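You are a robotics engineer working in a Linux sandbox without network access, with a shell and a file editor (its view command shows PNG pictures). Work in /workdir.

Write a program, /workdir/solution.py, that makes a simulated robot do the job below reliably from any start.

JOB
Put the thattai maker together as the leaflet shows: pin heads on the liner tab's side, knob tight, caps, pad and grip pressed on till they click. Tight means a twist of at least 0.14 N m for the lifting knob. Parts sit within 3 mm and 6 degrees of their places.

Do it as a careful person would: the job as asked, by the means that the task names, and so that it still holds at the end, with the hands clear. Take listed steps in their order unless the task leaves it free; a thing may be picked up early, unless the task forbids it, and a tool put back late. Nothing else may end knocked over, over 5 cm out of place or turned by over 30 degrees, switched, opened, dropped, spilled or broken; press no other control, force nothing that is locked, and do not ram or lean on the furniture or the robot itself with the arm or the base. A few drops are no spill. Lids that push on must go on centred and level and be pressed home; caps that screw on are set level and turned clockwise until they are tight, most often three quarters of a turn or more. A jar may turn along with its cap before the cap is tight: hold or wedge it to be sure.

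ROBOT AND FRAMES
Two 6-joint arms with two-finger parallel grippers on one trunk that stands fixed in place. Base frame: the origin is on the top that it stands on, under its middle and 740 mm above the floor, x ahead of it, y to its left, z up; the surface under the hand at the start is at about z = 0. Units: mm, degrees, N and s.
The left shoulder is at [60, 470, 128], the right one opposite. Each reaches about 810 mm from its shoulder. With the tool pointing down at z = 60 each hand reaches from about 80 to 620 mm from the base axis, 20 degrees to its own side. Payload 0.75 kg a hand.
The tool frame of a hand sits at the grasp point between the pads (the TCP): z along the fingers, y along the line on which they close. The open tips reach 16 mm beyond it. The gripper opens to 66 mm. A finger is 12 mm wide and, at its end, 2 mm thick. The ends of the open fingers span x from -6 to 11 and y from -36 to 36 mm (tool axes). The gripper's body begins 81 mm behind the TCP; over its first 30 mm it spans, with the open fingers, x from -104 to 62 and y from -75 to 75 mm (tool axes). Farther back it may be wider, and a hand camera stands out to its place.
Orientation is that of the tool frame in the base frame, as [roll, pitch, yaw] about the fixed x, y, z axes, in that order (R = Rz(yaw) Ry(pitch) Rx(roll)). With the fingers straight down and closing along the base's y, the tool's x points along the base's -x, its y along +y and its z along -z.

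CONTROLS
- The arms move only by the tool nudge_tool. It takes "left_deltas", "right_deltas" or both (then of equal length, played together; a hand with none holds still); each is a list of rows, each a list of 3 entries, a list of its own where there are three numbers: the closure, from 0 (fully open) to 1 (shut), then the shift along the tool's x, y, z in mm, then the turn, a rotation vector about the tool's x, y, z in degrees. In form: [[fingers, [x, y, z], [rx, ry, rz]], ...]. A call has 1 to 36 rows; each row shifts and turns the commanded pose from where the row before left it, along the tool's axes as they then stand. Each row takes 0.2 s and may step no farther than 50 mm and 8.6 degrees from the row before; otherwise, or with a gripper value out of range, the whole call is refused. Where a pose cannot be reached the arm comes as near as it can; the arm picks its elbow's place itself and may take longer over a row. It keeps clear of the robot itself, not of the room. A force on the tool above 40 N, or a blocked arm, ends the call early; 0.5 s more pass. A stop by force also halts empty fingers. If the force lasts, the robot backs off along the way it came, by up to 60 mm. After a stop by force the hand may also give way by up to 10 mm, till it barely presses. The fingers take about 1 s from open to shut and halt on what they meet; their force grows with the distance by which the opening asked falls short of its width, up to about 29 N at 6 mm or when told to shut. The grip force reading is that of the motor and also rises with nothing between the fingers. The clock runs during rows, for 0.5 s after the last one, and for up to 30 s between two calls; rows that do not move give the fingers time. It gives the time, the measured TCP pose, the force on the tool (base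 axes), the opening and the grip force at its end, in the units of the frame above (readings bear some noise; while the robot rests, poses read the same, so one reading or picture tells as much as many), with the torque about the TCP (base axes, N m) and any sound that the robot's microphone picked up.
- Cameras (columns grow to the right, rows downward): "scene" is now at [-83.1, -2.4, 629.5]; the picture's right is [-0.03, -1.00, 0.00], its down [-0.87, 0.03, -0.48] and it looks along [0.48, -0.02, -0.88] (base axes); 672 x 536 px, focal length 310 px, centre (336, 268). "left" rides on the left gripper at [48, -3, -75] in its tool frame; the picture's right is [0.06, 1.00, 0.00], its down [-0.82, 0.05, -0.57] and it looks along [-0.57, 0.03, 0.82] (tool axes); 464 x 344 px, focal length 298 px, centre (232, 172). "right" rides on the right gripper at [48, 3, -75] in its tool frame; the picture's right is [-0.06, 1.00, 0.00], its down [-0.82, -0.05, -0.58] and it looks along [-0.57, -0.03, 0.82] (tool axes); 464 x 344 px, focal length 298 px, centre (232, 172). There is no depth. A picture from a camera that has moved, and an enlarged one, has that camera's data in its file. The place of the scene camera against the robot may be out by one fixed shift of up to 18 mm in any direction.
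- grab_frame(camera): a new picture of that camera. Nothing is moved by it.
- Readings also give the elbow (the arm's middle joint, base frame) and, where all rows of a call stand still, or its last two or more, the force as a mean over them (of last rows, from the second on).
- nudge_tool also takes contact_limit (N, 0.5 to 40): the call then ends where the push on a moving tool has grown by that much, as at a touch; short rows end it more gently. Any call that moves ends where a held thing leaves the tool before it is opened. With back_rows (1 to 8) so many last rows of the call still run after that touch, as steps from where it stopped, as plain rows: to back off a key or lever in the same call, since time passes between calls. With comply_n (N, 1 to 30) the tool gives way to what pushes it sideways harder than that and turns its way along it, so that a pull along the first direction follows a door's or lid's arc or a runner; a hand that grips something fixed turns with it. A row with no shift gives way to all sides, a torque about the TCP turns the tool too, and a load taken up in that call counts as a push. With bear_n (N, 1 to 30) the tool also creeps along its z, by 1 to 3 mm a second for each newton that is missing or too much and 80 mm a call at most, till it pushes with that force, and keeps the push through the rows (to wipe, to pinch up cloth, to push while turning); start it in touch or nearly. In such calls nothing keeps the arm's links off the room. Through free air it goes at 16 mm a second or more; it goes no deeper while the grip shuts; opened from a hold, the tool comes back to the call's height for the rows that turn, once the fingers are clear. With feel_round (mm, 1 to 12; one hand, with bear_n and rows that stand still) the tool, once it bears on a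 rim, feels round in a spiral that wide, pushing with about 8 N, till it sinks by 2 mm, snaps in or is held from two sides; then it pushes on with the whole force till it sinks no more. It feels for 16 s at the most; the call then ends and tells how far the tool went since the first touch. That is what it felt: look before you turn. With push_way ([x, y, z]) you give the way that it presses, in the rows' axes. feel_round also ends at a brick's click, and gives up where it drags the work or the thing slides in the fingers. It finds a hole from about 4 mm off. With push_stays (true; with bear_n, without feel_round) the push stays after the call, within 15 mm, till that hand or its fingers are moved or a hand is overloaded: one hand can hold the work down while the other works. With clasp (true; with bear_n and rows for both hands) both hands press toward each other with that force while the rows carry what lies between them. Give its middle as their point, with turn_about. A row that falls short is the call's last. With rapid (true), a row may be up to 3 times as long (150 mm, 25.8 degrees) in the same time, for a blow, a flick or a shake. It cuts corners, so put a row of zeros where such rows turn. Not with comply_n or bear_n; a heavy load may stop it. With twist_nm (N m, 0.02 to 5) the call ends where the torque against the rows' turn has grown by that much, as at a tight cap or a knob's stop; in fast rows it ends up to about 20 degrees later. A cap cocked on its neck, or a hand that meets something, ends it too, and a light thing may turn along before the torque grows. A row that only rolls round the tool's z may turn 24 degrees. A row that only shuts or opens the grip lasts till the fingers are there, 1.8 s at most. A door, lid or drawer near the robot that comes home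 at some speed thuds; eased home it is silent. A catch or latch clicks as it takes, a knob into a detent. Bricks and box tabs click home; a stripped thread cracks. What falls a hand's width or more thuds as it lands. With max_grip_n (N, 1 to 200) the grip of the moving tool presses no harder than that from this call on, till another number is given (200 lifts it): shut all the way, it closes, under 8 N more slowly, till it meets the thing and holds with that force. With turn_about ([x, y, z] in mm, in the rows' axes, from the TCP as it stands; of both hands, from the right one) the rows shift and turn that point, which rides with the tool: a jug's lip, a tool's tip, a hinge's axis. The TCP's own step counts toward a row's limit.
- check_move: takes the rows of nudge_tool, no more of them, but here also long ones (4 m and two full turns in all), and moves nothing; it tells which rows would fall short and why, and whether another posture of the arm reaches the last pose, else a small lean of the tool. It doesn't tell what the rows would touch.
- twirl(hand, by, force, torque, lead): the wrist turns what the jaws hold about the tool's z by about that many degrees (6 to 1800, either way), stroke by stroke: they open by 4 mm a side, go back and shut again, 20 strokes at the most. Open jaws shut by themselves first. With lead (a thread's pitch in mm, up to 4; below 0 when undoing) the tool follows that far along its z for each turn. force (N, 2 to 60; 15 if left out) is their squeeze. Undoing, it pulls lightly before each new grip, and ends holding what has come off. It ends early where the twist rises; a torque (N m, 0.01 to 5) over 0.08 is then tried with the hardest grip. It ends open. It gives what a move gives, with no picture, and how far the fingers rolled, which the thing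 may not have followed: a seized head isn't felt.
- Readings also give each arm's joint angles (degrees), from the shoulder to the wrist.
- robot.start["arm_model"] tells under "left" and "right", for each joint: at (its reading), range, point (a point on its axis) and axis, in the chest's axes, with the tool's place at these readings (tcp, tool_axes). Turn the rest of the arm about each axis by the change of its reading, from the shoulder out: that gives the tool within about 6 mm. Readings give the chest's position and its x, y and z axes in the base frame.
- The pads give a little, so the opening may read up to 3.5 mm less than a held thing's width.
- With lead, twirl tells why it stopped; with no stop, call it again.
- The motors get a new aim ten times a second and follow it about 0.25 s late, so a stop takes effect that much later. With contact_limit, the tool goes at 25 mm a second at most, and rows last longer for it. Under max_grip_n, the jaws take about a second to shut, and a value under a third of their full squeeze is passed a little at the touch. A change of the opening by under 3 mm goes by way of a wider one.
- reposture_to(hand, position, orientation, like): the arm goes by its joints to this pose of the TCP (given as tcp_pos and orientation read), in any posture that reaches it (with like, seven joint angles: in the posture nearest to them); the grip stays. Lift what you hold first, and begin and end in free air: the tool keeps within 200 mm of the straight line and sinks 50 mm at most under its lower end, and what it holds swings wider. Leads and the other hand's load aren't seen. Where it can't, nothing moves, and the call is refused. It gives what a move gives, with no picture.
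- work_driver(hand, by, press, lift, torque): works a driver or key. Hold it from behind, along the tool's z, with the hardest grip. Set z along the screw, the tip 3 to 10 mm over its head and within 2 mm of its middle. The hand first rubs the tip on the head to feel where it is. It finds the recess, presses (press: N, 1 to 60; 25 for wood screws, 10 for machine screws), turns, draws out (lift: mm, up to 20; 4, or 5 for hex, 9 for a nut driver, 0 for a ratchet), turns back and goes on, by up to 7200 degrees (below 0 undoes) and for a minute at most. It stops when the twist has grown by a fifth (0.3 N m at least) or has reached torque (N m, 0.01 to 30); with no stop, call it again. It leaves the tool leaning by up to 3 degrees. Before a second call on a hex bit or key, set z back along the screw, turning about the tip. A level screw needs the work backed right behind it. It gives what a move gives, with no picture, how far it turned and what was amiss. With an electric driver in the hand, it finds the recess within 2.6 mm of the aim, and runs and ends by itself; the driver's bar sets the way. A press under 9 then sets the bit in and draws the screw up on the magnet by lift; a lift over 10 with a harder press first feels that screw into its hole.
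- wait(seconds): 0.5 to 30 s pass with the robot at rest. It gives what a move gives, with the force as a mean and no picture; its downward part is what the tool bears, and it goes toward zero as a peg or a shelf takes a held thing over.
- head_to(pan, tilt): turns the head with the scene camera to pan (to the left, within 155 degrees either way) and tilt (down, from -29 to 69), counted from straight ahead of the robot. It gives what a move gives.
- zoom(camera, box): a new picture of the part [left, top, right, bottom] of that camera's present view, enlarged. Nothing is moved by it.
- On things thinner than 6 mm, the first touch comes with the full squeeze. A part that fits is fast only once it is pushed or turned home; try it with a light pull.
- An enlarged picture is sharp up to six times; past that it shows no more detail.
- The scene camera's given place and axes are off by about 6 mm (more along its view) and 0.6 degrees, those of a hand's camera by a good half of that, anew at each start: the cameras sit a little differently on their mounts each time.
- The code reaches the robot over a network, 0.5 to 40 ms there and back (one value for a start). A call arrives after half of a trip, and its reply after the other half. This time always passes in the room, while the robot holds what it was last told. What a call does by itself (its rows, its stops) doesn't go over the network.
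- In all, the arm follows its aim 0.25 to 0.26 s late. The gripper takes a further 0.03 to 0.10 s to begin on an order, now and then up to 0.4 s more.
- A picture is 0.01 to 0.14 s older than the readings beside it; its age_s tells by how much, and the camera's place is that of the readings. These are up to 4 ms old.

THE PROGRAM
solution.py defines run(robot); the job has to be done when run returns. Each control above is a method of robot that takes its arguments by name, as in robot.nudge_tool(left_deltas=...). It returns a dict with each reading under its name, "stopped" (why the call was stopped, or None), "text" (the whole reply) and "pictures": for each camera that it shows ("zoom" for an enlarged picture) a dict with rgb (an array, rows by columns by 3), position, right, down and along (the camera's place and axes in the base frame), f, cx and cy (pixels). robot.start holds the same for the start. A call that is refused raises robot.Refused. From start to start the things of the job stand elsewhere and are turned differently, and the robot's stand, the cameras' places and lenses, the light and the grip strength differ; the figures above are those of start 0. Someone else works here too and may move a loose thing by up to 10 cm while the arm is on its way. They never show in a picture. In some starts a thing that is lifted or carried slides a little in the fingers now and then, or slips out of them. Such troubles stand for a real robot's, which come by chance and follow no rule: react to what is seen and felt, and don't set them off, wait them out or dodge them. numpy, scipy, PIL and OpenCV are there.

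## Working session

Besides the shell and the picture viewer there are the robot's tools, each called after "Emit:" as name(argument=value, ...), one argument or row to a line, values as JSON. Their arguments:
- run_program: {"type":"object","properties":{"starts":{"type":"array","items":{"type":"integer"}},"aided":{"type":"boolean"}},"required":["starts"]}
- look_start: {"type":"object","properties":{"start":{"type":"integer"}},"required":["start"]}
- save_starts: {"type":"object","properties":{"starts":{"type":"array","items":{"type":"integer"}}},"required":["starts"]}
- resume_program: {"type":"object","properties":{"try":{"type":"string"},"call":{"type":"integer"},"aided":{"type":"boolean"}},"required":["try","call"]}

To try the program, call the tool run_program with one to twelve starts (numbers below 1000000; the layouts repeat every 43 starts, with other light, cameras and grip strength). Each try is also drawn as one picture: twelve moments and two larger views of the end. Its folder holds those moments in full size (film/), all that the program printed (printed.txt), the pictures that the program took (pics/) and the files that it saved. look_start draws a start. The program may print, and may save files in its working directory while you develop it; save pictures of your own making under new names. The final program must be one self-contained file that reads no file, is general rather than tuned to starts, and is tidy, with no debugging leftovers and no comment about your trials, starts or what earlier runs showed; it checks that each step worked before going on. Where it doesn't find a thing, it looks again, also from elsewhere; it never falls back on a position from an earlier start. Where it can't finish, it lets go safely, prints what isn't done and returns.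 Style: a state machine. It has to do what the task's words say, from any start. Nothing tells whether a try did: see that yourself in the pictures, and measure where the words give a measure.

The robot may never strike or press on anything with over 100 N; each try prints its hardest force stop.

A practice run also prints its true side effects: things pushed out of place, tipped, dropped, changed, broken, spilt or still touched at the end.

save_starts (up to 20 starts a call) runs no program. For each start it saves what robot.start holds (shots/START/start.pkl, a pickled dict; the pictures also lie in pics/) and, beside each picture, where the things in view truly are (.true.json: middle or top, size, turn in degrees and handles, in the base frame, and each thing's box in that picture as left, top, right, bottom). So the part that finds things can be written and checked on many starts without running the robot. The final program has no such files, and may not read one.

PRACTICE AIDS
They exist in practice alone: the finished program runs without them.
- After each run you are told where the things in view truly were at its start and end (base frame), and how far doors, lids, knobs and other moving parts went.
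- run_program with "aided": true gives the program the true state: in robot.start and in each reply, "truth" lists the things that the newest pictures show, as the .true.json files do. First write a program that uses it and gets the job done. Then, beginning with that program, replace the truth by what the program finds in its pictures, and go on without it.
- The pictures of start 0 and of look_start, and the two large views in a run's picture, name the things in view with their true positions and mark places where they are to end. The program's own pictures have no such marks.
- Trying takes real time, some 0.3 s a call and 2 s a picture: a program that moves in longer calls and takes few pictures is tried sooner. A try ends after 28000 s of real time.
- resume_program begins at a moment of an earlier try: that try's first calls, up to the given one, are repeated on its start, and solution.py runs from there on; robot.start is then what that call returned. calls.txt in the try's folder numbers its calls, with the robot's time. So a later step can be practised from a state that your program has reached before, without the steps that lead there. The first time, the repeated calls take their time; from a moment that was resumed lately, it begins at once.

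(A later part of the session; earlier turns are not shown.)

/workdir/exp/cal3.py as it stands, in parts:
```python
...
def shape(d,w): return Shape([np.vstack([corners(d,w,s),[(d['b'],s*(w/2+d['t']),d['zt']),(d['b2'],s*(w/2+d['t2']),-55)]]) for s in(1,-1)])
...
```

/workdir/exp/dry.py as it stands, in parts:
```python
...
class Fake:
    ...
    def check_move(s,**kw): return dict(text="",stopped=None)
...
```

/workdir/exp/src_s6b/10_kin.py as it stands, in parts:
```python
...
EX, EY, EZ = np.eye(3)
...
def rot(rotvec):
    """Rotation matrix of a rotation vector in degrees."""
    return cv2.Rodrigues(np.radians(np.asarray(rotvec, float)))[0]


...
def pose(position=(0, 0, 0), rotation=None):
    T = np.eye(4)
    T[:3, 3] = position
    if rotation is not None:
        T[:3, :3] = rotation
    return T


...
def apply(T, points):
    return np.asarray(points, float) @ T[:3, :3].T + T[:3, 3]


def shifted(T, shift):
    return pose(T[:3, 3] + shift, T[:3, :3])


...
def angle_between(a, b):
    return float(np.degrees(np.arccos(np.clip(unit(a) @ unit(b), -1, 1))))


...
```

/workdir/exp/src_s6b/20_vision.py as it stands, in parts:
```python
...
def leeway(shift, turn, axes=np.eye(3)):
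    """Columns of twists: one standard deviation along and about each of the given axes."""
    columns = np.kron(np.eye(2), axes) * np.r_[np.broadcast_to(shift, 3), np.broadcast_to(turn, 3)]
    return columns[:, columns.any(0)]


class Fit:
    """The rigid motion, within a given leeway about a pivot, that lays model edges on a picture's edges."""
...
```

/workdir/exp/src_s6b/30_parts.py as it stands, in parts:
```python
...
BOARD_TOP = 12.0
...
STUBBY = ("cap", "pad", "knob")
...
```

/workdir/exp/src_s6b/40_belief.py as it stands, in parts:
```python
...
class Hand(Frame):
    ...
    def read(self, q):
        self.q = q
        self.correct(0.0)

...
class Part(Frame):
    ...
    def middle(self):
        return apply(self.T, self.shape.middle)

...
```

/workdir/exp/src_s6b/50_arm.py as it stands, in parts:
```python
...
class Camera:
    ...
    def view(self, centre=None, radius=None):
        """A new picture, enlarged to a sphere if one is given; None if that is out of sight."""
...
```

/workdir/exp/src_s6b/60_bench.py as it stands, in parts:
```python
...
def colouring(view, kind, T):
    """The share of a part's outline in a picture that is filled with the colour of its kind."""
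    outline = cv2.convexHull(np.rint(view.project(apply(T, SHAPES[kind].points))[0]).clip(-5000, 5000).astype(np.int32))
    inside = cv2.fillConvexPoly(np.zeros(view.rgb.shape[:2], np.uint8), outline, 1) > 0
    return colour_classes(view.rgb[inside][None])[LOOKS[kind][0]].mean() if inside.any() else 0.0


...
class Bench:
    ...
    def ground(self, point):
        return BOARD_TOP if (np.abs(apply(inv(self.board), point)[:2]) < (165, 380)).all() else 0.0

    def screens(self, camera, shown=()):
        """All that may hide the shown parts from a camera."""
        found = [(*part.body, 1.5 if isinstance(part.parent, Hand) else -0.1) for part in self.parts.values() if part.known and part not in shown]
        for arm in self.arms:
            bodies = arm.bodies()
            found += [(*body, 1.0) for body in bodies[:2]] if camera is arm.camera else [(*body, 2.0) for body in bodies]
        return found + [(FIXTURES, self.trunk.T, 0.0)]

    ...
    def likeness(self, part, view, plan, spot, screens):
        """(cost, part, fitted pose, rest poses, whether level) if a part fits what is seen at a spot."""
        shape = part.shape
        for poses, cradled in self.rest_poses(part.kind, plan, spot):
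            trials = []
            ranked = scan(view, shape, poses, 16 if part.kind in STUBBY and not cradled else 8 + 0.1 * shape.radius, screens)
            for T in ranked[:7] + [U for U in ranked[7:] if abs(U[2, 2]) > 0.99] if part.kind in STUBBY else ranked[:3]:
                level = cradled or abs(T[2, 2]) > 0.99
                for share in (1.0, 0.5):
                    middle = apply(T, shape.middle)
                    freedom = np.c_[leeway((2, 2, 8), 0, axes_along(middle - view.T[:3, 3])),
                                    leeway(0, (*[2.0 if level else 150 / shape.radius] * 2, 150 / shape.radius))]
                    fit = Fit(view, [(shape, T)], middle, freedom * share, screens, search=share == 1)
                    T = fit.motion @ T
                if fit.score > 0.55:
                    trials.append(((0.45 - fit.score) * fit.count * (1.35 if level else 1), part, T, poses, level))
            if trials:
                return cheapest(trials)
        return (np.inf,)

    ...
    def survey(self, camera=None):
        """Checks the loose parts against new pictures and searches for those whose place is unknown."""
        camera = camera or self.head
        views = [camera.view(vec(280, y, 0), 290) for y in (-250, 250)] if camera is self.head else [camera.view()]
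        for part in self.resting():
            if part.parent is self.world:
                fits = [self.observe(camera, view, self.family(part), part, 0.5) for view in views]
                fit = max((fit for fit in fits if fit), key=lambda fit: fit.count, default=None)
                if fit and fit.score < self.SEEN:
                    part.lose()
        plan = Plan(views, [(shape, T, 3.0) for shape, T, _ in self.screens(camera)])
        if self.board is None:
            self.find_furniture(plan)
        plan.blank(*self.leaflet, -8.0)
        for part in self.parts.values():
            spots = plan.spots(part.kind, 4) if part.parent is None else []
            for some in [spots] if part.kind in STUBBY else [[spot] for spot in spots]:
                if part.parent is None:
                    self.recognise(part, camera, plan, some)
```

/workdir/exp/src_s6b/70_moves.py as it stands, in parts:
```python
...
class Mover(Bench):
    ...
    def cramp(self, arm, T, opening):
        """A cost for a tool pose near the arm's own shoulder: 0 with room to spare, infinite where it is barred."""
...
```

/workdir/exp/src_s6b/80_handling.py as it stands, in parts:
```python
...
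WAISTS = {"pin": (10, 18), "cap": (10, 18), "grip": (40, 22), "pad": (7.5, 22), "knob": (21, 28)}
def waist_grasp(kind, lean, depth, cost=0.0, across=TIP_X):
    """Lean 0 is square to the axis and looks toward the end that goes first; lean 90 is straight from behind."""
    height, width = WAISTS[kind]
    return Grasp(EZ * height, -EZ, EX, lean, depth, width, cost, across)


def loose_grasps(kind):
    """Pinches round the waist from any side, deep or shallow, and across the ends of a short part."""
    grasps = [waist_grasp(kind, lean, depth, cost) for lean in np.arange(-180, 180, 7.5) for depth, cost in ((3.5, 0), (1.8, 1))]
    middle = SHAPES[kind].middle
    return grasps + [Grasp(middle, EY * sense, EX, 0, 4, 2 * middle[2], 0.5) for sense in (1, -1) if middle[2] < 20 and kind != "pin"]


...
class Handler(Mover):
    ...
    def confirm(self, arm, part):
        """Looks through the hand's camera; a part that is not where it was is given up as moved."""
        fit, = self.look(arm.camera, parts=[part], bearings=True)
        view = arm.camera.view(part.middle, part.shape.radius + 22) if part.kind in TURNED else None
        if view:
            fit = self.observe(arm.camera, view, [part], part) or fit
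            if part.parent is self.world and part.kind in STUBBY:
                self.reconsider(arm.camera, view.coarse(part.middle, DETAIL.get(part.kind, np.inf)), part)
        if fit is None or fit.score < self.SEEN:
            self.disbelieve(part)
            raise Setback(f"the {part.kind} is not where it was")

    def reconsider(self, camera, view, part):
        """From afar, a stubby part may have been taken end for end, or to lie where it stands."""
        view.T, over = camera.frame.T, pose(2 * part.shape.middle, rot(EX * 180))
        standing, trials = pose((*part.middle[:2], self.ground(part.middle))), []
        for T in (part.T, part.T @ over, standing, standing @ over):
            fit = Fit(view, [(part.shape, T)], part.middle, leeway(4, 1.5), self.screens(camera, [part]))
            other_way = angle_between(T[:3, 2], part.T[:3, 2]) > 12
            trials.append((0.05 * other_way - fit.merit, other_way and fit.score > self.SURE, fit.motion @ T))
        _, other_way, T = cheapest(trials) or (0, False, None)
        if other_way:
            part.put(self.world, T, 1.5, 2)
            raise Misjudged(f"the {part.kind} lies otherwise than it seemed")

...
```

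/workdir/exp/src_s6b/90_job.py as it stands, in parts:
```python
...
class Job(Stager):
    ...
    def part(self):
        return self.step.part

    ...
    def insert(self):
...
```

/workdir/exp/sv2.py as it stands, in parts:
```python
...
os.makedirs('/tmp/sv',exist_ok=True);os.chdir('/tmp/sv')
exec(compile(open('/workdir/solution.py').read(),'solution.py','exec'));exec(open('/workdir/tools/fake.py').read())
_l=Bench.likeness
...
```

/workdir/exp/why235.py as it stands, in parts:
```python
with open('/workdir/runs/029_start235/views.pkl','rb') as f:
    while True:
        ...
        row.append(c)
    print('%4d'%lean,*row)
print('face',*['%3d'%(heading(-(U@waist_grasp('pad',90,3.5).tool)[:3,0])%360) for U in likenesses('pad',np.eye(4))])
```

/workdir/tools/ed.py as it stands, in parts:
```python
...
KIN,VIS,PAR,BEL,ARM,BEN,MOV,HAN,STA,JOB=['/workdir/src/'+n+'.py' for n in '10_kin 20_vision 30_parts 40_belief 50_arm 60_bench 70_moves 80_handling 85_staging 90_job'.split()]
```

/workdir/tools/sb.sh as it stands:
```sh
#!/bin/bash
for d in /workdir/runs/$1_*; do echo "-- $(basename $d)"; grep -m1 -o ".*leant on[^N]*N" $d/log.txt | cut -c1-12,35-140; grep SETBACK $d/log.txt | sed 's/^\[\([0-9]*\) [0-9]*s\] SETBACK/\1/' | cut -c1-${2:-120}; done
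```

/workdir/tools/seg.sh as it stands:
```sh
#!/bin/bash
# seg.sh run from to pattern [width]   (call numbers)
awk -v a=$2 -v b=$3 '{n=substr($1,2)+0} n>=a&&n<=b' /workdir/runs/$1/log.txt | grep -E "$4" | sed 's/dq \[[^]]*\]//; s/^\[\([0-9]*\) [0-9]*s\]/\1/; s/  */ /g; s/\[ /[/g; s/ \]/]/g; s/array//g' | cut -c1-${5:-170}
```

Emit:
run_program(
  starts=[301,304,306,309,312,314,318,320,325,326,329,337],
)

```text
start 301: the program ran to its end; ended at 1308 s after 704 calls; force stops 0; side effects: none; picture: runs/035_start301/film.png
truly, at the start (base frame, mm): hinged base middle [289.0, -20.0, 47.0], turned 67.0 degrees; liner disc middle [346.0, -276.0, 24.0], turned -94.0 degrees; top plate middle [390.0, 267.0, 23.0], turned -94.0 degrees; lever arm middle [217.0, -245.0, 32.0], turned 176.0 degrees; hinge pin middle [151.0, -190.0, 32.0], turned 87.0 degrees; hinge pin middle [144.0, -300.0, 32.0], turned 87.0 degrees; pressure pad middle [242.0, 341.0, 19.0], turned 180.0 degrees; lifting knob middle [260.0, 252.0, 26.0], turned -64.0 degrees; hand grip middle [177.0, 236.0, 34.0], turned -94.0 degrees; pin cap middle [214.0, 116.0, 32.0], turned -93.0 degrees; pin cap middle [160.0, 120.0, 32.0], turned -93.0 degrees; checked cloth middle [599.0, -399.0, 16.0], its own corners [[633.0, -364.0, 1.0], [575.0, -300.0, 3.0], [542.0, -469.0, 7.0], [697.0, -483.0, 1.0]], 29% lying open
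truly, at the end (base frame, mm): hinged base middle [265.0, -6.0, 47.0], turned -84.0 degrees; liner disc middle [268.0, -21.0, 44.0], turned -83.0 degrees; top plate middle [279.0, 12.0, 45.0], turned -85.0 degrees; lever arm middle [255.0, -6.0, 69.0], turned -84.0 degrees; hinge pin middle [175.0, -17.0, 69.0], turned -25.0 degrees; hinge pin middle [356.0, 2.0, 43.0], turned -174.0 degrees; pressure pad middle [251.0, -6.0, 55.0], turned 62.0 degrees; lifting knob middle [259.0, 83.0, 55.0], turned -26.0 degrees; hand grip middle [327.0, 1.0, 69.0], turned 95.0 degrees; pin cap middle [353.0, 34.0, 43.0], turned 6.0 degrees; pin cap middle [171.0, 15.0, 69.0], turned -173.0 degrees; checked cloth middle [599.0, -399.0, 16.0], its own corners [[633.0, -364.0, 1.0], [575.0, -300.0, 3.0], [542.0, -469.0, 7.0], [697.0, -483.0, 1.0]], 29% lying open
The thattai maker is put together.

start 304: the program ran to its end; ended at 1408 s after 876 calls; force stops 0; side effects: none; picture: runs/035_start304/film.png
truly, at the start (base frame, mm): hinged base middle [193.0, -67.0, 47.0], turned -84.0 degrees; liner disc middle [326.0, -303.0, 24.0], turned -175.0 degrees; top plate middle [325.0, 235.0, 23.0], turned -90.0 degrees; lever arm middle [205.0, -261.0, 32.0], turned 180.0 degrees; hinge pin middle [135.0, -211.0, 32.0], turned 90.0 degrees; hinge pin middle [135.0, -321.0, 32.0], turned 90.0 degrees; pressure pad middle [182.0, 58.0, 19.0], turned 45.0 degrees; lifting knob middle [60.0, 203.0, 14.0], turned 177.0 degrees; hand grip middle [135.0, 216.0, 34.0], turned -90.0 degrees; pin cap middle [180.0, 99.0, 32.0], turned -90.0 degrees; pin cap middle [125.0, 99.0, 32.0], turned -90.0 degrees; thattai maker leaflet middle [543.0, -62.0, 133.0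], turned -88.0 degrees; teal parts board middle [255.0, -20.0, 16.0], turned -90.0 degrees; checked cloth middle [549.0, -399.0, 16.0], its own corners [[583.0, -364.0, 1.0], [525.0, -300.0, 3.0], [492.0, -469.0, 7.0], [647.0, -483.0, 1.0]], 29% lying open
truly, at the end (base frame, mm): hinged base middle [249.0, 2.0, 47.0], turned -88.0 degrees; liner disc middle [251.0, -13.0, 44.0], turned -87.0 degrees; top plate middle [264.0, 19.0, 45.0], turned -88.0 degrees; lever arm middle [239.0, 3.0, 69.0], turned -87.0 degrees; hinge pin middle [340.0, 4.0, 43.0], turned -57.0 degrees; hinge pin middle [158.0, -3.0, 69.0], turned -6.0 degrees; pressure pad middle [235.0, 3.0, 55.0], turned 107.0 degrees; lifting knob middle [248.0, 91.0, 55.0], turned -164.0 degrees; hand grip middle [311.0, 6.0, 69.0], turned -85.0 degrees; pin cap middle [157.0, 29.0, 69.0], turned -142.0 degrees; pin cap middle [339.0, 36.0, 43.0], turned 2.0 degrees; checked cloth middle [549.0, -399.0, 16.0], its own corners [[583.0, -364.0, 1.0], [525.0, -300.0, 3.0], [492.0, -469.0, 7.0], [647.0, -483.0, 1.0]], 29% lying open
The thattai maker is put together.

start 306: the program ran to its end; ended at 1336 s after 735 calls; force stops 0; side effects: none; picture: runs/035_start306/film.png
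truly, at the start (base frame, mm): hinged base middle [347.0, -35.0, 47.0], turned 99.0 degrees; liner disc middle [401.0, -317.0, 24.0], turned 179.0 degrees; top plate middle [380.0, 270.0, 23.0], turned -119.0 degrees; lever arm middle [278.0, -240.0, 32.0], turned 176.0 degrees; hinge pin middle [211.0, -186.0, 32.0], turned 86.0 degrees; hinge pin middle [204.0, -295.0, 32.0], turned 86.0 degrees; pressure pad middle [196.0, 89.0, 19.0], turned 16.0 degrees; lifting knob middle [183.0, 187.0, 14.0], turned -47.0 degrees; hand grip middle [239.0, 240.0, 34.0], turned -94.0 degrees; pin cap middle [277.0, 121.0, 32.0], turned -94.0 degrees; pin cap middle [222.0, 124.0, 32.0], turned -94.0 degrees; teal parts board middle [344.0, -3.0, 16.0], turned -94.0 degrees; thattai maker leaflet middle [672.0, 69.0, 133.0], turned -91.0 degrees
truly, at the end (base frame, mm): hinged base middle [309.0, -15.0, 47.0], turned -87.0 degrees; liner disc middle [311.0, -31.0, 44.0], turned -86.0 degrees; top plate middle [324.0, 1.0, 45.0], turned -88.0 degrees; lever arm middle [299.0, -18.0, 69.0], turned -89.0 degrees; hinge pin middle [218.0, -21.0, 69.0], turned -163.0 degrees; hinge pin middle [400.0, -13.0, 43.0], turned -73.0 degrees; pressure pad middle [295.0, -16.0, 55.0], turned -105.0 degrees; lifting knob middle [306.0, 73.0, 55.0], turned 171.0 degrees; hand grip middle [371.0, -17.0, 69.0], turned 65.0 degrees; pin cap middle [217.0, 11.0, 69.0], turned 3.0 degrees; pin cap middle [398.0, 19.0, 43.0], turned 3.0 degrees; checked cloth middle [649.0, -349.0, 16.0], its own corners [[683.0, -314.0, 1.0], [625.0, -250.0, 3.0], [592.0, -419.0, 7.0], [747.0, -433.0, 1.0]], 29% lying open
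pad: the pad is not where it was
The thattai maker is put together.

start 309: the program ran to its end; ended at 1381 s after 876 calls; force stops 0; side effects: none; picture: runs/035_start309/film.png
truly, at the start (base frame, mm): hinged base middle [309.0, 42.0, 47.0], turned 15.0 degrees; liner disc middle [317.0, -259.0, 24.0], turned -89.0 degrees; top plate middle [296.0, 262.0, 23.0], turned -89.0 degrees; lever arm middle [187.0, -237.0, 32.0], turned -179.0 degrees; hinge pin middle [116.0, -189.0, 32.0], turned 91.0 degrees; hinge pin middle [118.0, -299.0, 32.0], turned 91.0 degrees; pressure pad middle [148.0, 280.0, 19.0], turned 145.0 degrees; lifting knob middle [192.0, 374.0, 26.0], turned -94.0 degrees; hand grip middle [107.0, 238.0, 34.0], turned -89.0 degrees; pin cap middle [154.0, 122.0, 32.0], turned -89.0 degrees; pin cap middle [99.0, 121.0, 32.0], turned -89.0 degrees; checked cloth middle [549.0, -349.0, 16.0], its own corners [[583.0, -314.0, 1.0], [525.0, -250.0, 3.0], [492.0, -419.0, 7.0], [647.0, -433.0, 1.0]], 29% lying open
truly, at the end (base frame, mm): hinged base middle [250.0, -13.0, 47.0], turned -88.0 degrees; liner disc middle [251.0, -29.0, 44.0], turned -88.0 degrees; top plate middle [265.0, 5.0, 45.0], turned -89.0 degrees; lever arm middle [239.0, -13.0, 69.0], turned -88.0 degrees; hinge pin middle [341.0, -11.0, 43.0], turned -178.0 degrees; hinge pin middle [159.0, -18.0, 69.0], turned 176.0 degrees; pressure pad middle [236.0, -11.0, 55.0], turned -38.0 degrees; lifting knob middle [248.0, 77.0, 55.0], turned 78.0 degrees; hand grip middle [311.0, -10.0, 69.0], turned 64.0 degrees; pin cap middle [157.0, 14.0, 69.0], turned 12.0 degrees; pin cap middle [339.0, 21.0, 43.0], turned 2.0 degrees; checked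 cloth middle [549.0, -349.0, 16.0], its own corners [[583.0, -314.0, 1.0], [525.0, -250.0, 3.0], [492.0, -419.0, 7.0], [647.0, -433.0, 1.0]], 29% lying open
The thattai maker is put together.

start 312: the program ran to its end; ended at 1325 s after 700 calls; force stops 0; side effects: none; picture: runs/035_start312/film.png
truly, at the start (base frame, mm): hinged base middle [354.0, 2.0, 47.0], turned -88.0 degrees; liner disc middle [407.0, -355.0, 24.0], turned -93.0 degrees; top plate middle [360.0, 289.0, 23.0], turned 113.0 degrees; lever arm middle [295.0, -241.0, 32.0], turned -178.0 degrees; hinge pin middle [223.0, -194.0, 32.0], turned 92.0 degrees; hinge pin middle [227.0, -304.0, 32.0], turned 92.0 degrees; pressure pad middle [346.0, 126.0, 19.0], turned -50.0 degrees; lifting knob middle [230.0, 439.0, 14.0], turned 135.0 degrees; hand grip middle [206.0, 233.0, 34.0], turned -88.0 degrees; pin cap middle [256.0, 117.0, 32.0], turned -88.0 degrees; pin cap middle [201.0, 115.0, 32.0], turned -88.0 degrees; teal parts board middle [335.0, 1.0, 16.0], turned -88.0 degrees; thattai maker leaflet middle [641.0, -13.0, 133.0], turned -94.0 degrees
truly, at the end (base frame, mm): hinged base middle [306.0, -11.0, 47.0], turned -87.0 degrees; liner disc middle [308.0, -27.0, 44.0], turned -87.0 degrees; top plate middle [321.0, 7.0, 45.0], turned -88.0 degrees; lever arm middle [296.0, -13.0, 69.0], turned -88.0 degrees; hinge pin middle [397.0, -9.0, 43.0], turned -91.0 degrees; hinge pin middle [215.0, -17.0, 69.0], turned 4.0 degrees; pressure pad middle [292.0, -10.0, 55.0], turned 133.0 degrees; lifting knob middle [305.0, 79.0, 55.0], turned -61.0 degrees; hand grip middle [368.0, -10.0, 69.0], turned 91.0 degrees; pin cap middle [214.0,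 15.0, 69.0], turned 179.0 degrees; pin cap middle [396.0, 23.0, 43.0], turned 3.0 degrees; checked cloth middle [649.0, -349.0, 16.0], its own corners [[683.0, -314.0, 1.0], [625.0, -250.0, 3.0], [592.0, -419.0, 7.0], [747.0, -433.0, 1.0]], 29% lying open
liner: the liner is not where it was
The thattai maker is put together.

start 314: the program ran to its end; ended at 1341 s after 778 calls; force stops 0; side effects: none; picture: runs/035_start314/film.png
truly, at the start (base frame, mm): hinged base middle [313.0, -35.0, 47.0], turned -89.0 degrees; liner disc middle [377.0, -299.0, 24.0], turned -89.0 degrees; top plate middle [310.0, 206.0, 23.0], turned 95.0 degrees; lever arm middle [247.0, -276.0, 32.0], turned -179.0 degrees; hinge pin middle [176.0, -227.0, 32.0], turned 90.0 degrees; hinge pin middle [178.0, -337.0, 32.0], turned 90.0 degrees; pressure pad middle [223.0, 416.0, 7.0], turned -115.0 degrees; lifting knob middle [257.0, 340.0, 26.0], turned 150.0 degrees; hand grip middle [172.0, 200.0, 34.0], turned -89.0 degrees; pin cap middle [218.0, 83.0, 32.0], turned -89.0 degrees; pin cap middle [163.0, 83.0, 32.0], turned -89.0 degrees; teal parts board middle [294.0, -35.0, 16.0], turned -89.0 degrees; thattai maker leaflet middle [605.0, -68.0, 133.0], turned -95.0 degrees
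truly, at the end (base frame, mm): hinged base middle [313.0, -33.0, 47.0], turned -89.0 degrees; liner disc middle [315.0, -49.0, 44.0], turned -89.0 degrees; top plate middle [328.0, -16.0, 45.0], turned -90.0 degrees; lever arm middle [303.0, -35.0, 69.0], turned -90.0 degrees; hinge pin middle [404.0, -34.0, 43.0], turned -86.0 degrees; hinge pin middle [222.0, -37.0, 69.0], turned -178.0 degrees; pressure pad middle [299.0, -31.0, 55.0], turned -72.0 degrees; lifting knob middle [314.0, 56.0, 55.0], turned 30.0 degrees; hand grip middle [375.0, -36.0, 69.0], turned 88.0 degrees; pin cap middle [403.0, -2.0, 43.0], turned 1.0 degrees; pin cap middle [221.0, -5.0, 69.0], turned -178.0 degrees; checked cloth middle [599.0, -399.0, 16.0], its own corners [[633.0, -364.0, 1.0], [575.0, -300.0, 3.0], [542.0, -469.0, 7.0], [697.0, -483.0, 1.0]], 29% lying open
knob: the knob is not where it was
The thattai maker is put together.

start 318: the program ran to its end; ended at 1377 s after 771 calls; force stops 0; side effects: none; picture: runs/035_start318/film.png
truly, at the start (base frame, mm): hinged base middle [329.0, -28.0, 47.0], turned -91.0 degrees; liner disc middle [386.0, -294.0, 24.0], turned -91.0 degrees; top plate middle [351.0, 232.0, 23.0], turned 105.0 degrees; lever arm middle [257.0, -268.0, 32.0], turned 179.0 degrees; hinge pin middle [187.0, -217.0, 32.0], turned 89.0 degrees; hinge pin middle [186.0, -327.0, 32.0], turned 89.0 degrees; pressure pad middle [109.0, 150.0, 7.0], turned 150.0 degrees; lifting knob middle [284.0, 400.0, 14.0], turned 33.0 degrees; hand grip middle [193.0, 210.0, 34.0], turned -91.0 degrees; pin cap middle [236.0, 92.0, 32.0], turned -91.0 degrees; pin cap middle [181.0, 93.0, 32.0], turned -91.0 degrees; teal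 parts board middle [310.0, -28.0, 16.0], turned -91.0 degrees; thattai maker leaflet middle [595.0, -70.0, 133.0], turned -89.0 degrees
truly, at the end (base frame, mm): hinged base middle [310.0, -14.0, 47.0], turned -91.0 degrees; liner disc middle [311.0, -30.0, 44.0], turned -91.0 degrees; top plate middle [326.0, 2.0, 45.0], turned -92.0 degrees; lever arm middle [300.0, -16.0, 69.0], turned -92.0 degrees; hinge pin middle [219.0, -15.0, 69.0], turned -169.0 degrees; hinge pin middle [401.0, -18.0, 43.0], turned -92.0 degrees; pressure pad middle [296.0, -12.0, 55.0], turned 44.0 degrees; lifting knob middle [314.0, 75.0, 55.0], turned 55.0 degrees; hand grip middle [372.0, -18.0, 69.0], turned -10.0 degrees; pin cap middle [219.0, 17.0, 69.0], turned 180.0 degrees; pin cap middle [401.0, 14.0, 43.0], turned -1.0 degrees; checked cloth middle [599.0, -399.0, 16.0], its own corners [[633.0, -364.0, 1.0], [575.0, -300.0, 3.0], [542.0, -469.0, 7.0], [697.0, -483.0, 1.0]], 29% lying open
high cap: the cap lies otherwise than it seemed
The thattai maker is put together.

start 320: the program ran to its end; ended at 1495 s after 783 calls; force stops 0; side effects: none; picture: runs/035_start320/film.png
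truly, at the start (base frame, mm): hinged base middle [371.0, 20.0, 47.0], turned -89.0 degrees; liner disc middle [437.0, -244.0, 24.0], turned -89.0 degrees; top plate middle [431.0, 255.0, 23.0], turned -6.0 degrees; lever arm middle [306.0, -222.0, 32.0], turned -179.0 degrees; hinge pin middle [235.0, -173.0, 32.0], turned 91.0 degrees; hinge pin middle [237.0, -283.0, 32.0], turned 91.0 degrees; pressure pad middle [268.0, 200.0, 19.0], turned -78.0 degrees; lifting knob middle [215.0, 180.0, 26.0], turned 87.0 degrees; hand grip middle [228.0, 254.0, 34.0], turned -89.0 degrees; pin cap middle [275.0, 138.0, 32.0], turned -89.0 degrees; pin cap middle [220.0, 137.0, 32.0], turned -89.0 degrees; teal parts board middle [352.0, 20.0, 16.0], turned -89.0 degrees; thattai maker leaflet middle [645.0, 12.0, 133.0], turned -91.0 degrees
truly, at the end (base frame, mm): hinged base middle [305.0, -2.0, 47.0], turned -88.0 degrees; liner disc middle [308.0, -17.0, 44.0], turned -88.0 degrees; top plate middle [320.0, 15.0, 45.0], turned -89.0 degrees; lever arm middle [295.0, -2.0, 69.0], turned -88.0 degrees; hinge pin middle [214.0, -8.0, 69.0], turned 2.0 degrees; hinge pin middle [396.0, -1.0, 43.0], turned -97.0 degrees; lifting knob middle [304.0, 87.0, 55.0], turned 147.0 degrees; hand grip middle [527.0, 159.0, 11.0], turned -179.0 degrees; pin cap middle [213.0, 25.0, 69.0], turned 2.0 degrees; pin cap middle [395.0, 31.0, 43.0], turned 2.0 degrees; checked cloth middle [649.0, -349.0, 16.0], its own corners [[683.0, -314.0, 1.0], [625.0, -250.0, 3.0], [592.0, -419.0, 7.0], [747.0, -433.0, 1.0]], 29% lying open
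lever: the lever is not home
lever: the lever is not home
grip: the left arm was stopped on its way
grip: the left hand does not hold the grip
grip: the left hand does not hold the grip
grip: no hand can take the grip as it lies
grip: no hand can take the grip as it lies
grip: the left hand does not hold the grip
grip: the left hand does not hold the grip
grip: the left hand does not hold the grip
Not done: grip

start 325: the program ran to its end; ended at 1373 s after 743 calls; force stops 0; side effects: none; picture: runs/035_start325/film.png
truly, at the start (base frame, mm): hinged base middle [360.0, -46.0, 47.0], turned -172.0 degrees; liner disc middle [410.0, -310.0, 24.0], turned 95.0 degrees; top plate middle [441.0, 270.0, 23.0], turned 0.0 degrees; lever arm middle [306.0, -264.0, 32.0], turned 179.0 degrees; hinge pin middle [236.0, -213.0, 32.0], turned 89.0 degrees; hinge pin middle [235.0, -323.0, 32.0], turned 89.0 degrees; pressure pad middle [295.0, 134.0, 19.0], turned 88.0 degrees; lifting knob middle [220.0, 283.0, 26.0], turned -76.0 degrees; hand grip middle [243.0, 214.0, 34.0], turned -91.0 degrees; pin cap middle [286.0, 96.0, 32.0], turned -91.0 degrees; pin cap middle [231.0, 97.0, 32.0], turned -91.0 degrees; teal parts board middle [359.0, -24.0, 16.0], turned -91.0 degrees; thattai maker leaflet middle [648.0, 63.0, 133.0], turned -92.0 degrees
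truly, at the end (base frame, mm): hinged base middle [313.0, -37.0, 47.0], turned -92.0 degrees; liner disc middle [314.0, -53.0, 44.0], turned -92.0 degrees; top plate middle [329.0, -21.0, 45.0], turned -93.0 degrees; lever arm middle [303.0, -38.0, 69.0], turned -93.0 degrees; hinge pin middle [404.0, -42.0, 43.0], turned -104.0 degrees; hinge pin middle [222.0, -36.0, 69.0], turned -5.0 degrees; pressure pad middle [299.0, -35.0, 55.0], turned -47.0 degrees; lifting knob middle [318.0, 52.0, 55.0], turned 111.0 degrees; hand grip middle [375.0, -41.0, 69.0], turned 87.0 degrees; pin cap middle [223.0, -4.0, 69.0], turned -180.0 degrees; pin cap middle [405.0, -9.0, 43.0], turned -2.0 degrees; checked cloth middle [649.0, -349.0, 16.0], its own corners [[683.0, -314.0, 1.0], [625.0, -250.0, 3.0], [592.0, -419.0, 7.0], [747.0, -433.0, 1.0]], 29% lying open
The thattai maker is put together.

start 326: the program ran to its end; ended at 1425 s after 1556 calls; force stops 0; side effects: none; picture: runs/035_start326/film.png
truly, at the start (base frame, mm): hinged base middle [390.0, -24.0, 47.0], turned 95.0 degrees; liner disc middle [396.0, -257.0, 24.0], turned 70.0 degrees; top plate middle [430.0, 379.0, 23.0], turned -172.0 degrees; lever arm middle [280.0, -215.0, 32.0], turned 178.0 degrees; hinge pin middle [212.0, -163.0, 32.0], turned 89.0 degrees; hinge pin middle [208.0, -273.0, 32.0], turned 89.0 degrees; pressure pad middle [186.0, 452.0, 7.0], turned 26.0 degrees; lifting knob middle [286.0, 314.0, 26.0], turned -1.0 degrees; hand grip middle [224.0, 264.0, 34.0], turned -92.0 degrees; pin cap middle [265.0, 146.0, 32.0], turned -92.0 degrees; pin cap middle [210.0, 147.0, 32.0], turned -92.0 degrees; checked cloth middle [649.0, -349.0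, 16.0], its own corners [[683.0, -314.0, 1.0], [625.0, -250.0, 3.0], [592.0, -419.0, 7.0], [747.0, -433.0, 1.0]], 29% lying open
truly, at the end (base frame, mm): hinged base middle [301.0, 10.0, 47.0], turned -86.0 degrees; liner disc middle [303.0, -5.0, 44.0], turned -86.0 degrees; top plate middle [316.0, 28.0, 45.0], turned -87.0 degrees; lever arm middle [291.0, 10.0, 69.0], turned -86.0 degrees; hinge pin middle [211.0, 2.0, 69.0], turned -174.0 degrees; hinge pin middle [392.0, 15.0, 43.0], turned -116.0 degrees; pressure pad middle [287.0, 11.0, 55.0], turned 172.0 degrees; lifting knob middle [297.0, 100.0, 55.0], turned -138.0 degrees; hand grip middle [363.0, 15.0, 69.0], turned 85.0 degrees; pin cap middle [208.0, 34.0, 69.0], turned 4.0 degrees; pin cap middle [390.0, 47.0, 43.0], turned 4.0 degrees; checked cloth middle [649.0, -349.0, 16.0], its own corners [[683.0, -314.0, 1.0], [625.0, -250.0, 3.0], [592.0, -419.0, 7.0], [747.0, -433.0, 1.0]], 29% lying open
The thattai maker is put together.

start 329: the program ran to its end; ended at 1294 s after 695 calls; force stops 0; side effects: none; picture: runs/035_start329/film.png
truly, at the start (base frame, mm): hinged base middle [437.0, 27.0, 47.0], turned 169.0 degrees; liner disc middle [418.0, -258.0, 24.0], turned -176.0 degrees; top plate middle [426.0, 257.0, 23.0], turned -94.0 degrees; lever arm middle [305.0, -261.0, 32.0], turned 180.0 degrees; hinge pin middle [235.0, -211.0, 32.0], turned 90.0 degrees; hinge pin middle [235.0, -321.0, 32.0], turned 90.0 degrees; pressure pad middle [305.0, 331.0, 19.0], turned -104.0 degrees; lifting knob middle [158.0, 200.0, 14.0], turned 140.0 degrees; hand grip middle [235.0, 216.0, 34.0], turned -90.0 degrees; pin cap middle [280.0, 99.0,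 32.0], turned -90.0 degrees; pin cap middle [225.0, 99.0, 32.0], turned -90.0 degrees; teal parts board middle [355.0, -20.0, 16.0], turned -90.0 degrees; thattai maker leaflet middle [674.0, -9.0, 133.0], turned -89.0 degrees
truly, at the end (base frame, mm): hinged base middle [313.0, -43.0, 47.0], turned -92.0 degrees; liner disc middle [313.0, -59.0, 44.0], turned -92.0 degrees; top plate middle [329.0, -26.0, 45.0], turned -93.0 degrees; lever arm middle [303.0, -44.0, 69.0], turned -94.0 degrees; hinge pin middle [404.0, -48.0, 43.0], turned -95.0 degrees; hinge pin middle [222.0, -41.0, 69.0], turned -15.0 degrees; pressure pad middle [299.0, -40.0, 55.0], turned 62.0 degrees; lifting knob middle [319.0, 47.0, 55.0], turned 177.0 degrees; hand grip middle [375.0, -49.0, 69.0], turned 85.0 degrees; pin cap middle [223.0, -9.0, 69.0], turned 178.0 degrees; pin cap middle [405.0, -16.0, 43.0], turned -2.0 degrees; checked cloth middle [649.0, -399.0, 16.0], its own corners [[683.0, -364.0, 1.0], [625.0, -300.0, 3.0], [592.0, -469.0, 7.0], [747.0, -483.0, 1.0]], 29% lying open
The thattai maker is put together.

start 337: the program ran to its end; ended at 1363 s after 1707 calls; force stops 0; side effects: none; picture: runs/035_start337/film.png
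truly, at the start (base frame, mm): hinged base middle [226.0, -3.0, 47.0], turned 96.0 degrees; liner disc middle [429.0, -247.0, 24.0], turned -89.0 degrees; top plate middle [440.0, 356.0, 23.0], turned 172.0 degrees; lever arm middle [298.0, -225.0, 32.0], turned -179.0 degrees; hinge pin middle [227.0, -177.0, 32.0], turned 91.0 degrees; hinge pin middle [229.0, -287.0, 32.0], turned 91.0 degrees; pressure pad middle [221.0, 448.0, 7.0], turned 3.0 degrees; lifting knob middle [287.0, 408.0, 14.0], turned 38.0 degrees; hand grip middle [218.0, 250.0, 34.0], turned -89.0 degrees; pin cap middle [266.0, 134.0, 32.0], turned -89.0 degrees; pin cap middle [211.0, 133.0, 32.0], turned -89.0 degrees; checked cloth middle [649.0, -349.0, 16.0], its own corners [[683.0, -314.0, 1.0], [625.0, -250.0, 3.0], [592.0, -419.0, 7.0], [747.0, -433.0, 1.0]], 29% lying open
truly, at the end (base frame, mm): hinged base middle [298.0, -9.0, 47.0], turned -93.0 degrees; liner disc middle [298.0, -25.0, 44.0], turned -93.0 degrees; top plate middle [314.0, 7.0, 45.0], turned -95.0 degrees; lever arm middle [298.0, -225.0, 32.0], turned -179.0 degrees; hinge pin middle [227.0, -177.0, 32.0], turned 159.0 degrees; hinge pin middle [388.0, -17.0, 43.0], turned -4.0 degrees; pressure pad middle [174.0, 518.0, 7.0], turned 4.0 degrees; lifting knob middle [306.0, 80.0, 55.0], turned 100.0 degrees; hand grip middle [218.0, 250.0, 34.0], turned -90.0 degrees; pin cap middle [266.0, 134.0, 32.0], turned -98.0 degrees; pin cap middle [390.0, 15.0, 43.0], turned -4.0 degrees; checked cloth middle [649.0, -349.0, 16.0], its own corners [[683.0, -314.0, 1.0], [625.0, -250.0, 3.0], [592.0, -419.0, 7.0], [747.0, -433.0, 1.0]], 29% lying open
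pad: the pad is not where it was
pad: no hand can take the pad as it lies
pad: no hand can take the pad as it lies
pad: no hand can take the pad as it lies
pad: no hand can take the pad as it lies
pad: no hand can take the pad as it lies
pad: no hand can take the pad as it lies
pad: no hand can take the pad as it lies
Not done: pad, lever, high pin, high cap, grip
```

```bash
cd /workdir && tools/sb.sh 035 | cut -c1-150
```

```text
-- 035_start301
-- 035_start304
-- 035_start306
451  pad fetch the pad is not where it was @ pick pinch confirm
-- 035_start309
-- 035_start312
63  liner fetch the liner is not where it was @ pick pinch confirm
-- 035_start314
234  knob fetch the knob is not where it was @ pick pinch confirm
-- 035_start318
625  high cap fetch the cap lies otherwise than it seemed @ pick pinch confirm reconsider
-- 035_start320
496  lever verify the lever is not home @ 
527  lever verify the lever is not home @ 
674  grip present the left arm was stopped on its way @ travel
674  grip recover the left hand does not hold the grip @ check_hold
693  grip fetch the left hand does not hold the grip @ pick check_hold
707  grip regrasp no hand can take the grip as it lies @ 
716  grip regrasp no hand can take the grip as it lies @ 
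733  grip regrasp the left hand does not hold the grip @ relay pick check_hold
759  grip regrasp the left hand does not hold the grip @ relay pick check_hold
780  grip regrasp the left hand does not hold the grip @ relay pick check_hold
-- 035_start325
-- 035_start326
-- 035_start329
-- 035_start337
479  pad fetch the pad is not where it was @ pick pinch confirm
646  pad regrasp no hand can take the pad as it lies @ 
812  pad regrasp no hand can take the pad as it lies @ 
967  pad regrasp no hand can take the pad as it lies @ 
1148  pad regrasp no hand can take the pad as it lies @ 
1341  pad regrasp no hand can take the pad as it lies @ 
1523  pad regrasp no hand can take the pad as it lies @ 
1704  pad regrasp no hand can take the pad as it lies @ 
```

```bash
cd /workdir
tools/seg.sh 035_start320 660 790 'SETBACK|PINCH|FITT|LAYOUT [1-9]|>>|search' 165; python3 tools/show.py 035_start320 679 687 690 730 756 777 -c 3 -s 0.62
```

```text
663 FITTINGS [(0.4, 'l'), (0.5, 'l'), (0.7, 'l')]
672 PINCH left grip [238.1 242.7 33.5] tilt 90 hd 91 w 20.6 q [60. 10. 118. -14. 73. -27.] tilt 22 off [-0.9 -0.5 -0.8]
674 >> nudge_tool stopped= stopped in row 9 (left hand): the held thing left the tool; the commanded pose is now the measured one stopped in row 9 (left hand): the h
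674 SETBACK grip present the left arm was stopped on its way @ travel
674 SETBACK grip recover the left hand does not hold the grip @ check_hold
682 FITTINGS [(0.5, 'l'), (1.5, 'l')]
693 PINCH left grip [525. 145.2 24.3] tilt 88 hd 91 w 0.0 q [38. 40. 66. -13. 66. -50.] tilt 13 off [-0.9 -2.6 2.6]
693 SETBACK grip fetch the left hand does not hold the grip @ pick check_hold
702 FITTINGS []
702 FITTINGS [(0.4, 'l'), (0.4, 'l'), (0.6, 'l')]
707 SETBACK grip regrasp no hand can take the grip as it lies @ 
711 FITTINGS []
711 FITTINGS [(0.4, 'l'), (0.4, 'l'), (0.6, 'l')]
716 SETBACK grip regrasp no hand can take the grip as it lies @ 
721 FITTINGS []
721 FITTINGS [(0.4, 'l'), (0.4, 'l'), (0.6, 'l')]
721 LAYOUT 35 64 0.46 0s
733 PINCH left grip [519.9 88.8 28.6] tilt 91 hd -89 w 0.0 q [42. 41. 59. -8. 64. -49.] tilt 16 off [0.7 -0.3 2.1]
733 SETBACK grip regrasp the left hand does not hold the grip @ relay pick check_hold
743 FITTINGS []
743 FITTINGS [(0.4, 'l'), (0.4, 'l'), (0.6, 'l')]
743 LAYOUT 35 64 0.47 0s
759 PINCH left grip [526.4 90.3 23.3] tilt 92 hd -90 w 0.0 q [44. 46. 51. -13. 73. 132.] tilt 14 off [0.2 -0.3 -0.1]
759 SETBACK grip regrasp the left hand does not hold the grip @ relay pick check_hold
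769 FITTINGS []
769 FITTINGS [(0.4, 'l'), (0.4, 'l'), (0.6, 'l')]
769 LAYOUT 35 64 0.62 0s
780 PINCH left grip [522.6 76.5 22.8] tilt 91 hd -89 w 0.0 q [36. 35. 79. 22. 38. 101.] tilt 33 off [-1.5 0.3 0.9]
780 SETBACK grip regrasp the left hand does not hold the grip @ relay pick check_hold
no pic 756
```

View /workdir/pics/m.png

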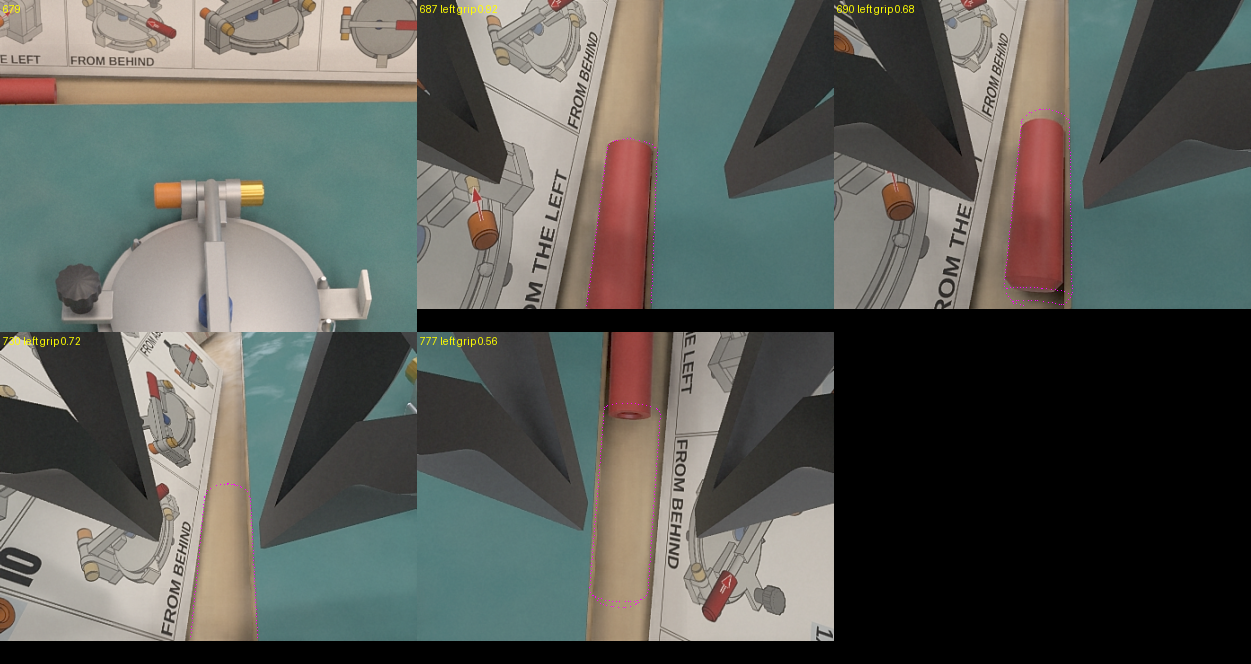

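```bash
cd /workdir && sed -e 's/029_start235/035_start337/g; s/>=609/>=650/; s/>=607/>=478/' exp/why235.py > exp/why337.py && python3 - <<'EOF'
s=open('/workdir/exp/why337.py').read()
s=s.replace("if m['n']>=478: break","if m['n']>=480 and m['side']=='left': break")
s=s.replace("    print('%4d'%lean,*row)","    if set(row)!={'  c'}: print('%4d'%lean,*[x.strip() for x in row])")
open('/workdir/exp/why337.py','w').write(s)
EOF
python3 exp/dry.py 36 exp/why337.py | tail -18;  python3 tools/show.py 035_start337 $(grep "obs scene pad" runs/035_start337/log.txt | sed 's/\[\([0-9]*\).*/\1/' | awk '$1>480' | head -1) $(grep "obs left pad" runs/035_start337/log.txt | sed 's/\[\([0-9]*\).*/\1/' | tail -1) -c 2 -s 0.6
```

```text
err [-2.49 -0.38  0.38 -0.55  1.32 -0.12]
[169.35 531.1    7.01] [-173.04  502.72    7.01]
lean   0  15  30  45  60  75  90 105 120 135 150 165 180 195 210 225 240 255 270 285 300 315 330 345
  45 c c c c c c c c c c 46 c c c c c c c c c c c c c
  52 c c c c c c c c c 20 c c c c c c c c c c c c c c
 127 c c c c c c c c c c c c c c c c c c c c c 17 c c
 135 c c c c c c c c c c c c c c c c c c c c c 27 47 c
 142 c c c c c c c c c c c c c c c c c c c c c 30 47 c
face 180 194 210 225 240 255 270 285 300 315 330 345 360  15  30  44  59  75  89 104 120 135 149 165
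```

View /workdir/pics/m.png

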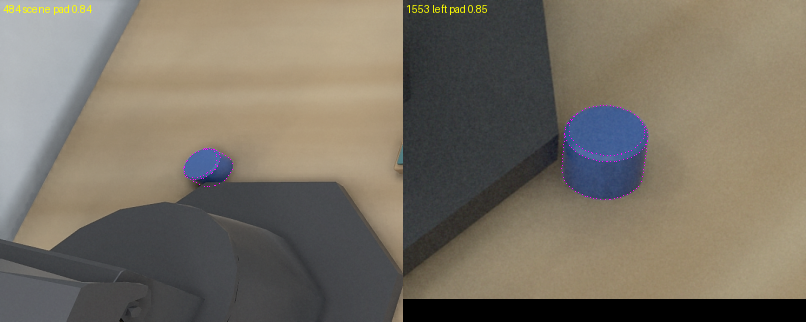

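```bash
cd /workdir && python3 - <<'EOF'
import sys; sys.path.insert(0,'/workdir/tools')
from ed import *
def r(a,b):
    global s
    assert s.count(a)==1,a
    s=s.replace(a,b)
s=open(BEN).read()
r("                if fit.score > 0.55:\n","                if fit.score > 0.55 and colouring(view, part.kind, T) > 0.12:\n")
open(BEN,'w').write(s)
s=open(HAN).read()
r('''    """Pinches round the waist from any side, deep or shallow, and across the ends of a short part."""
    grasps = [waist_grasp(kind, lean, depth, cost) for lean in np.arange(-180, 180, 7.5) for depth, cost in ((3.5, 0), (1.8, 1))]
''','''    """Pinches round the waist from any side, deep or shallow; just above the axis of a part that has rolled against
    the board's edge; and across the ends of a short part."""
    grasps = [waist_grasp(kind, lean, depth, cost) for lean in np.arange(-180, 180, 7.5) for depth, cost in ((3.5, 0), (1.8, 1))]
    grasps += [waist_grasp(kind, lean, WAISTS[kind][1] / 2 - BOARD_TOP - 0.7, 1.5) for lean in (0, 10, -10, 180, 170, -170)]
''')
r('''            if part.parent is self.world and part.kind in STUBBY:
''','''            if part.parent is self.world:
''')
a=s.index('        """From afar, a stubby part');b=s.index("            trials.append((0.05 * other_way")
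s=s[:a]+'''        """From afar, a part may have been taken to lie on the board where it lies beside it, or the reverse;
        and a stubby one end for end, or to lie where it stands."""
        view.T, over = camera.frame.T, pose(2 * part.shape.middle, rot(EX * 180))
        standing, lowest = pose((*part.middle[:2], self.ground(part.middle))), apply(part.T, part.shape.points)[:, 2].min()
        sight, levels = part.middle - view.T[:3, 3], {self.ground(part.middle + 20 * way) for way in (EX, EY, -EX, -EY)}
        guesses = [shifted(part.T, sight * (level - lowest) / sight[2]) for level in levels if 7 < abs(level - lowest) < 20 and len(levels) > 1]
        trials = []
        for T in [part.T] + guesses + [part.T @ over, standing, standing @ over] * (part.kind in STUBBY):
            fit = Fit(view, [(part.shape, T)], part.middle, leeway(2.5, 1.5), self.screens(camera, [part]))
            other_way = angle_between(T[:3, 2], part.T[:3, 2]) > 12 or abs(apply(fit.motion @ T, part.shape.middle)[2] - part.middle[2]) > 8
'''+s[b:]
open(HAN,'w').write(s)
EOF
grep -n "merit" src/20_vision.py; ls dev; grep -ln "views.pkl" dev/*
```

```text
192:        self.motion, self.score, self.count, self.merit = np.eye(4), 0.0, 0, -np.inf
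222:            merit = view.edge_maps(blur)[bins, moved[..., 1], moved[..., 0]].mean(1) - 0.003 * (trials ** 2).sum(1)
223:            ranked = trials[np.argsort(-merit)]
249:        merit = match.sum() / (len(match) + 5) - 0.003 * amounts @ amounts
250:        if merit > self.merit:
251:            self.merit, self.score, self.count, self.amounts, self.spread = merit, match.mean(), len(match), amounts, spread
common.py
job.py
log.py
selfcol.py
srch.py
t1.py
t2.py
t3.py
t4.py
t5.py
t6.py
t7.py
t9.py
dev/log.py
```

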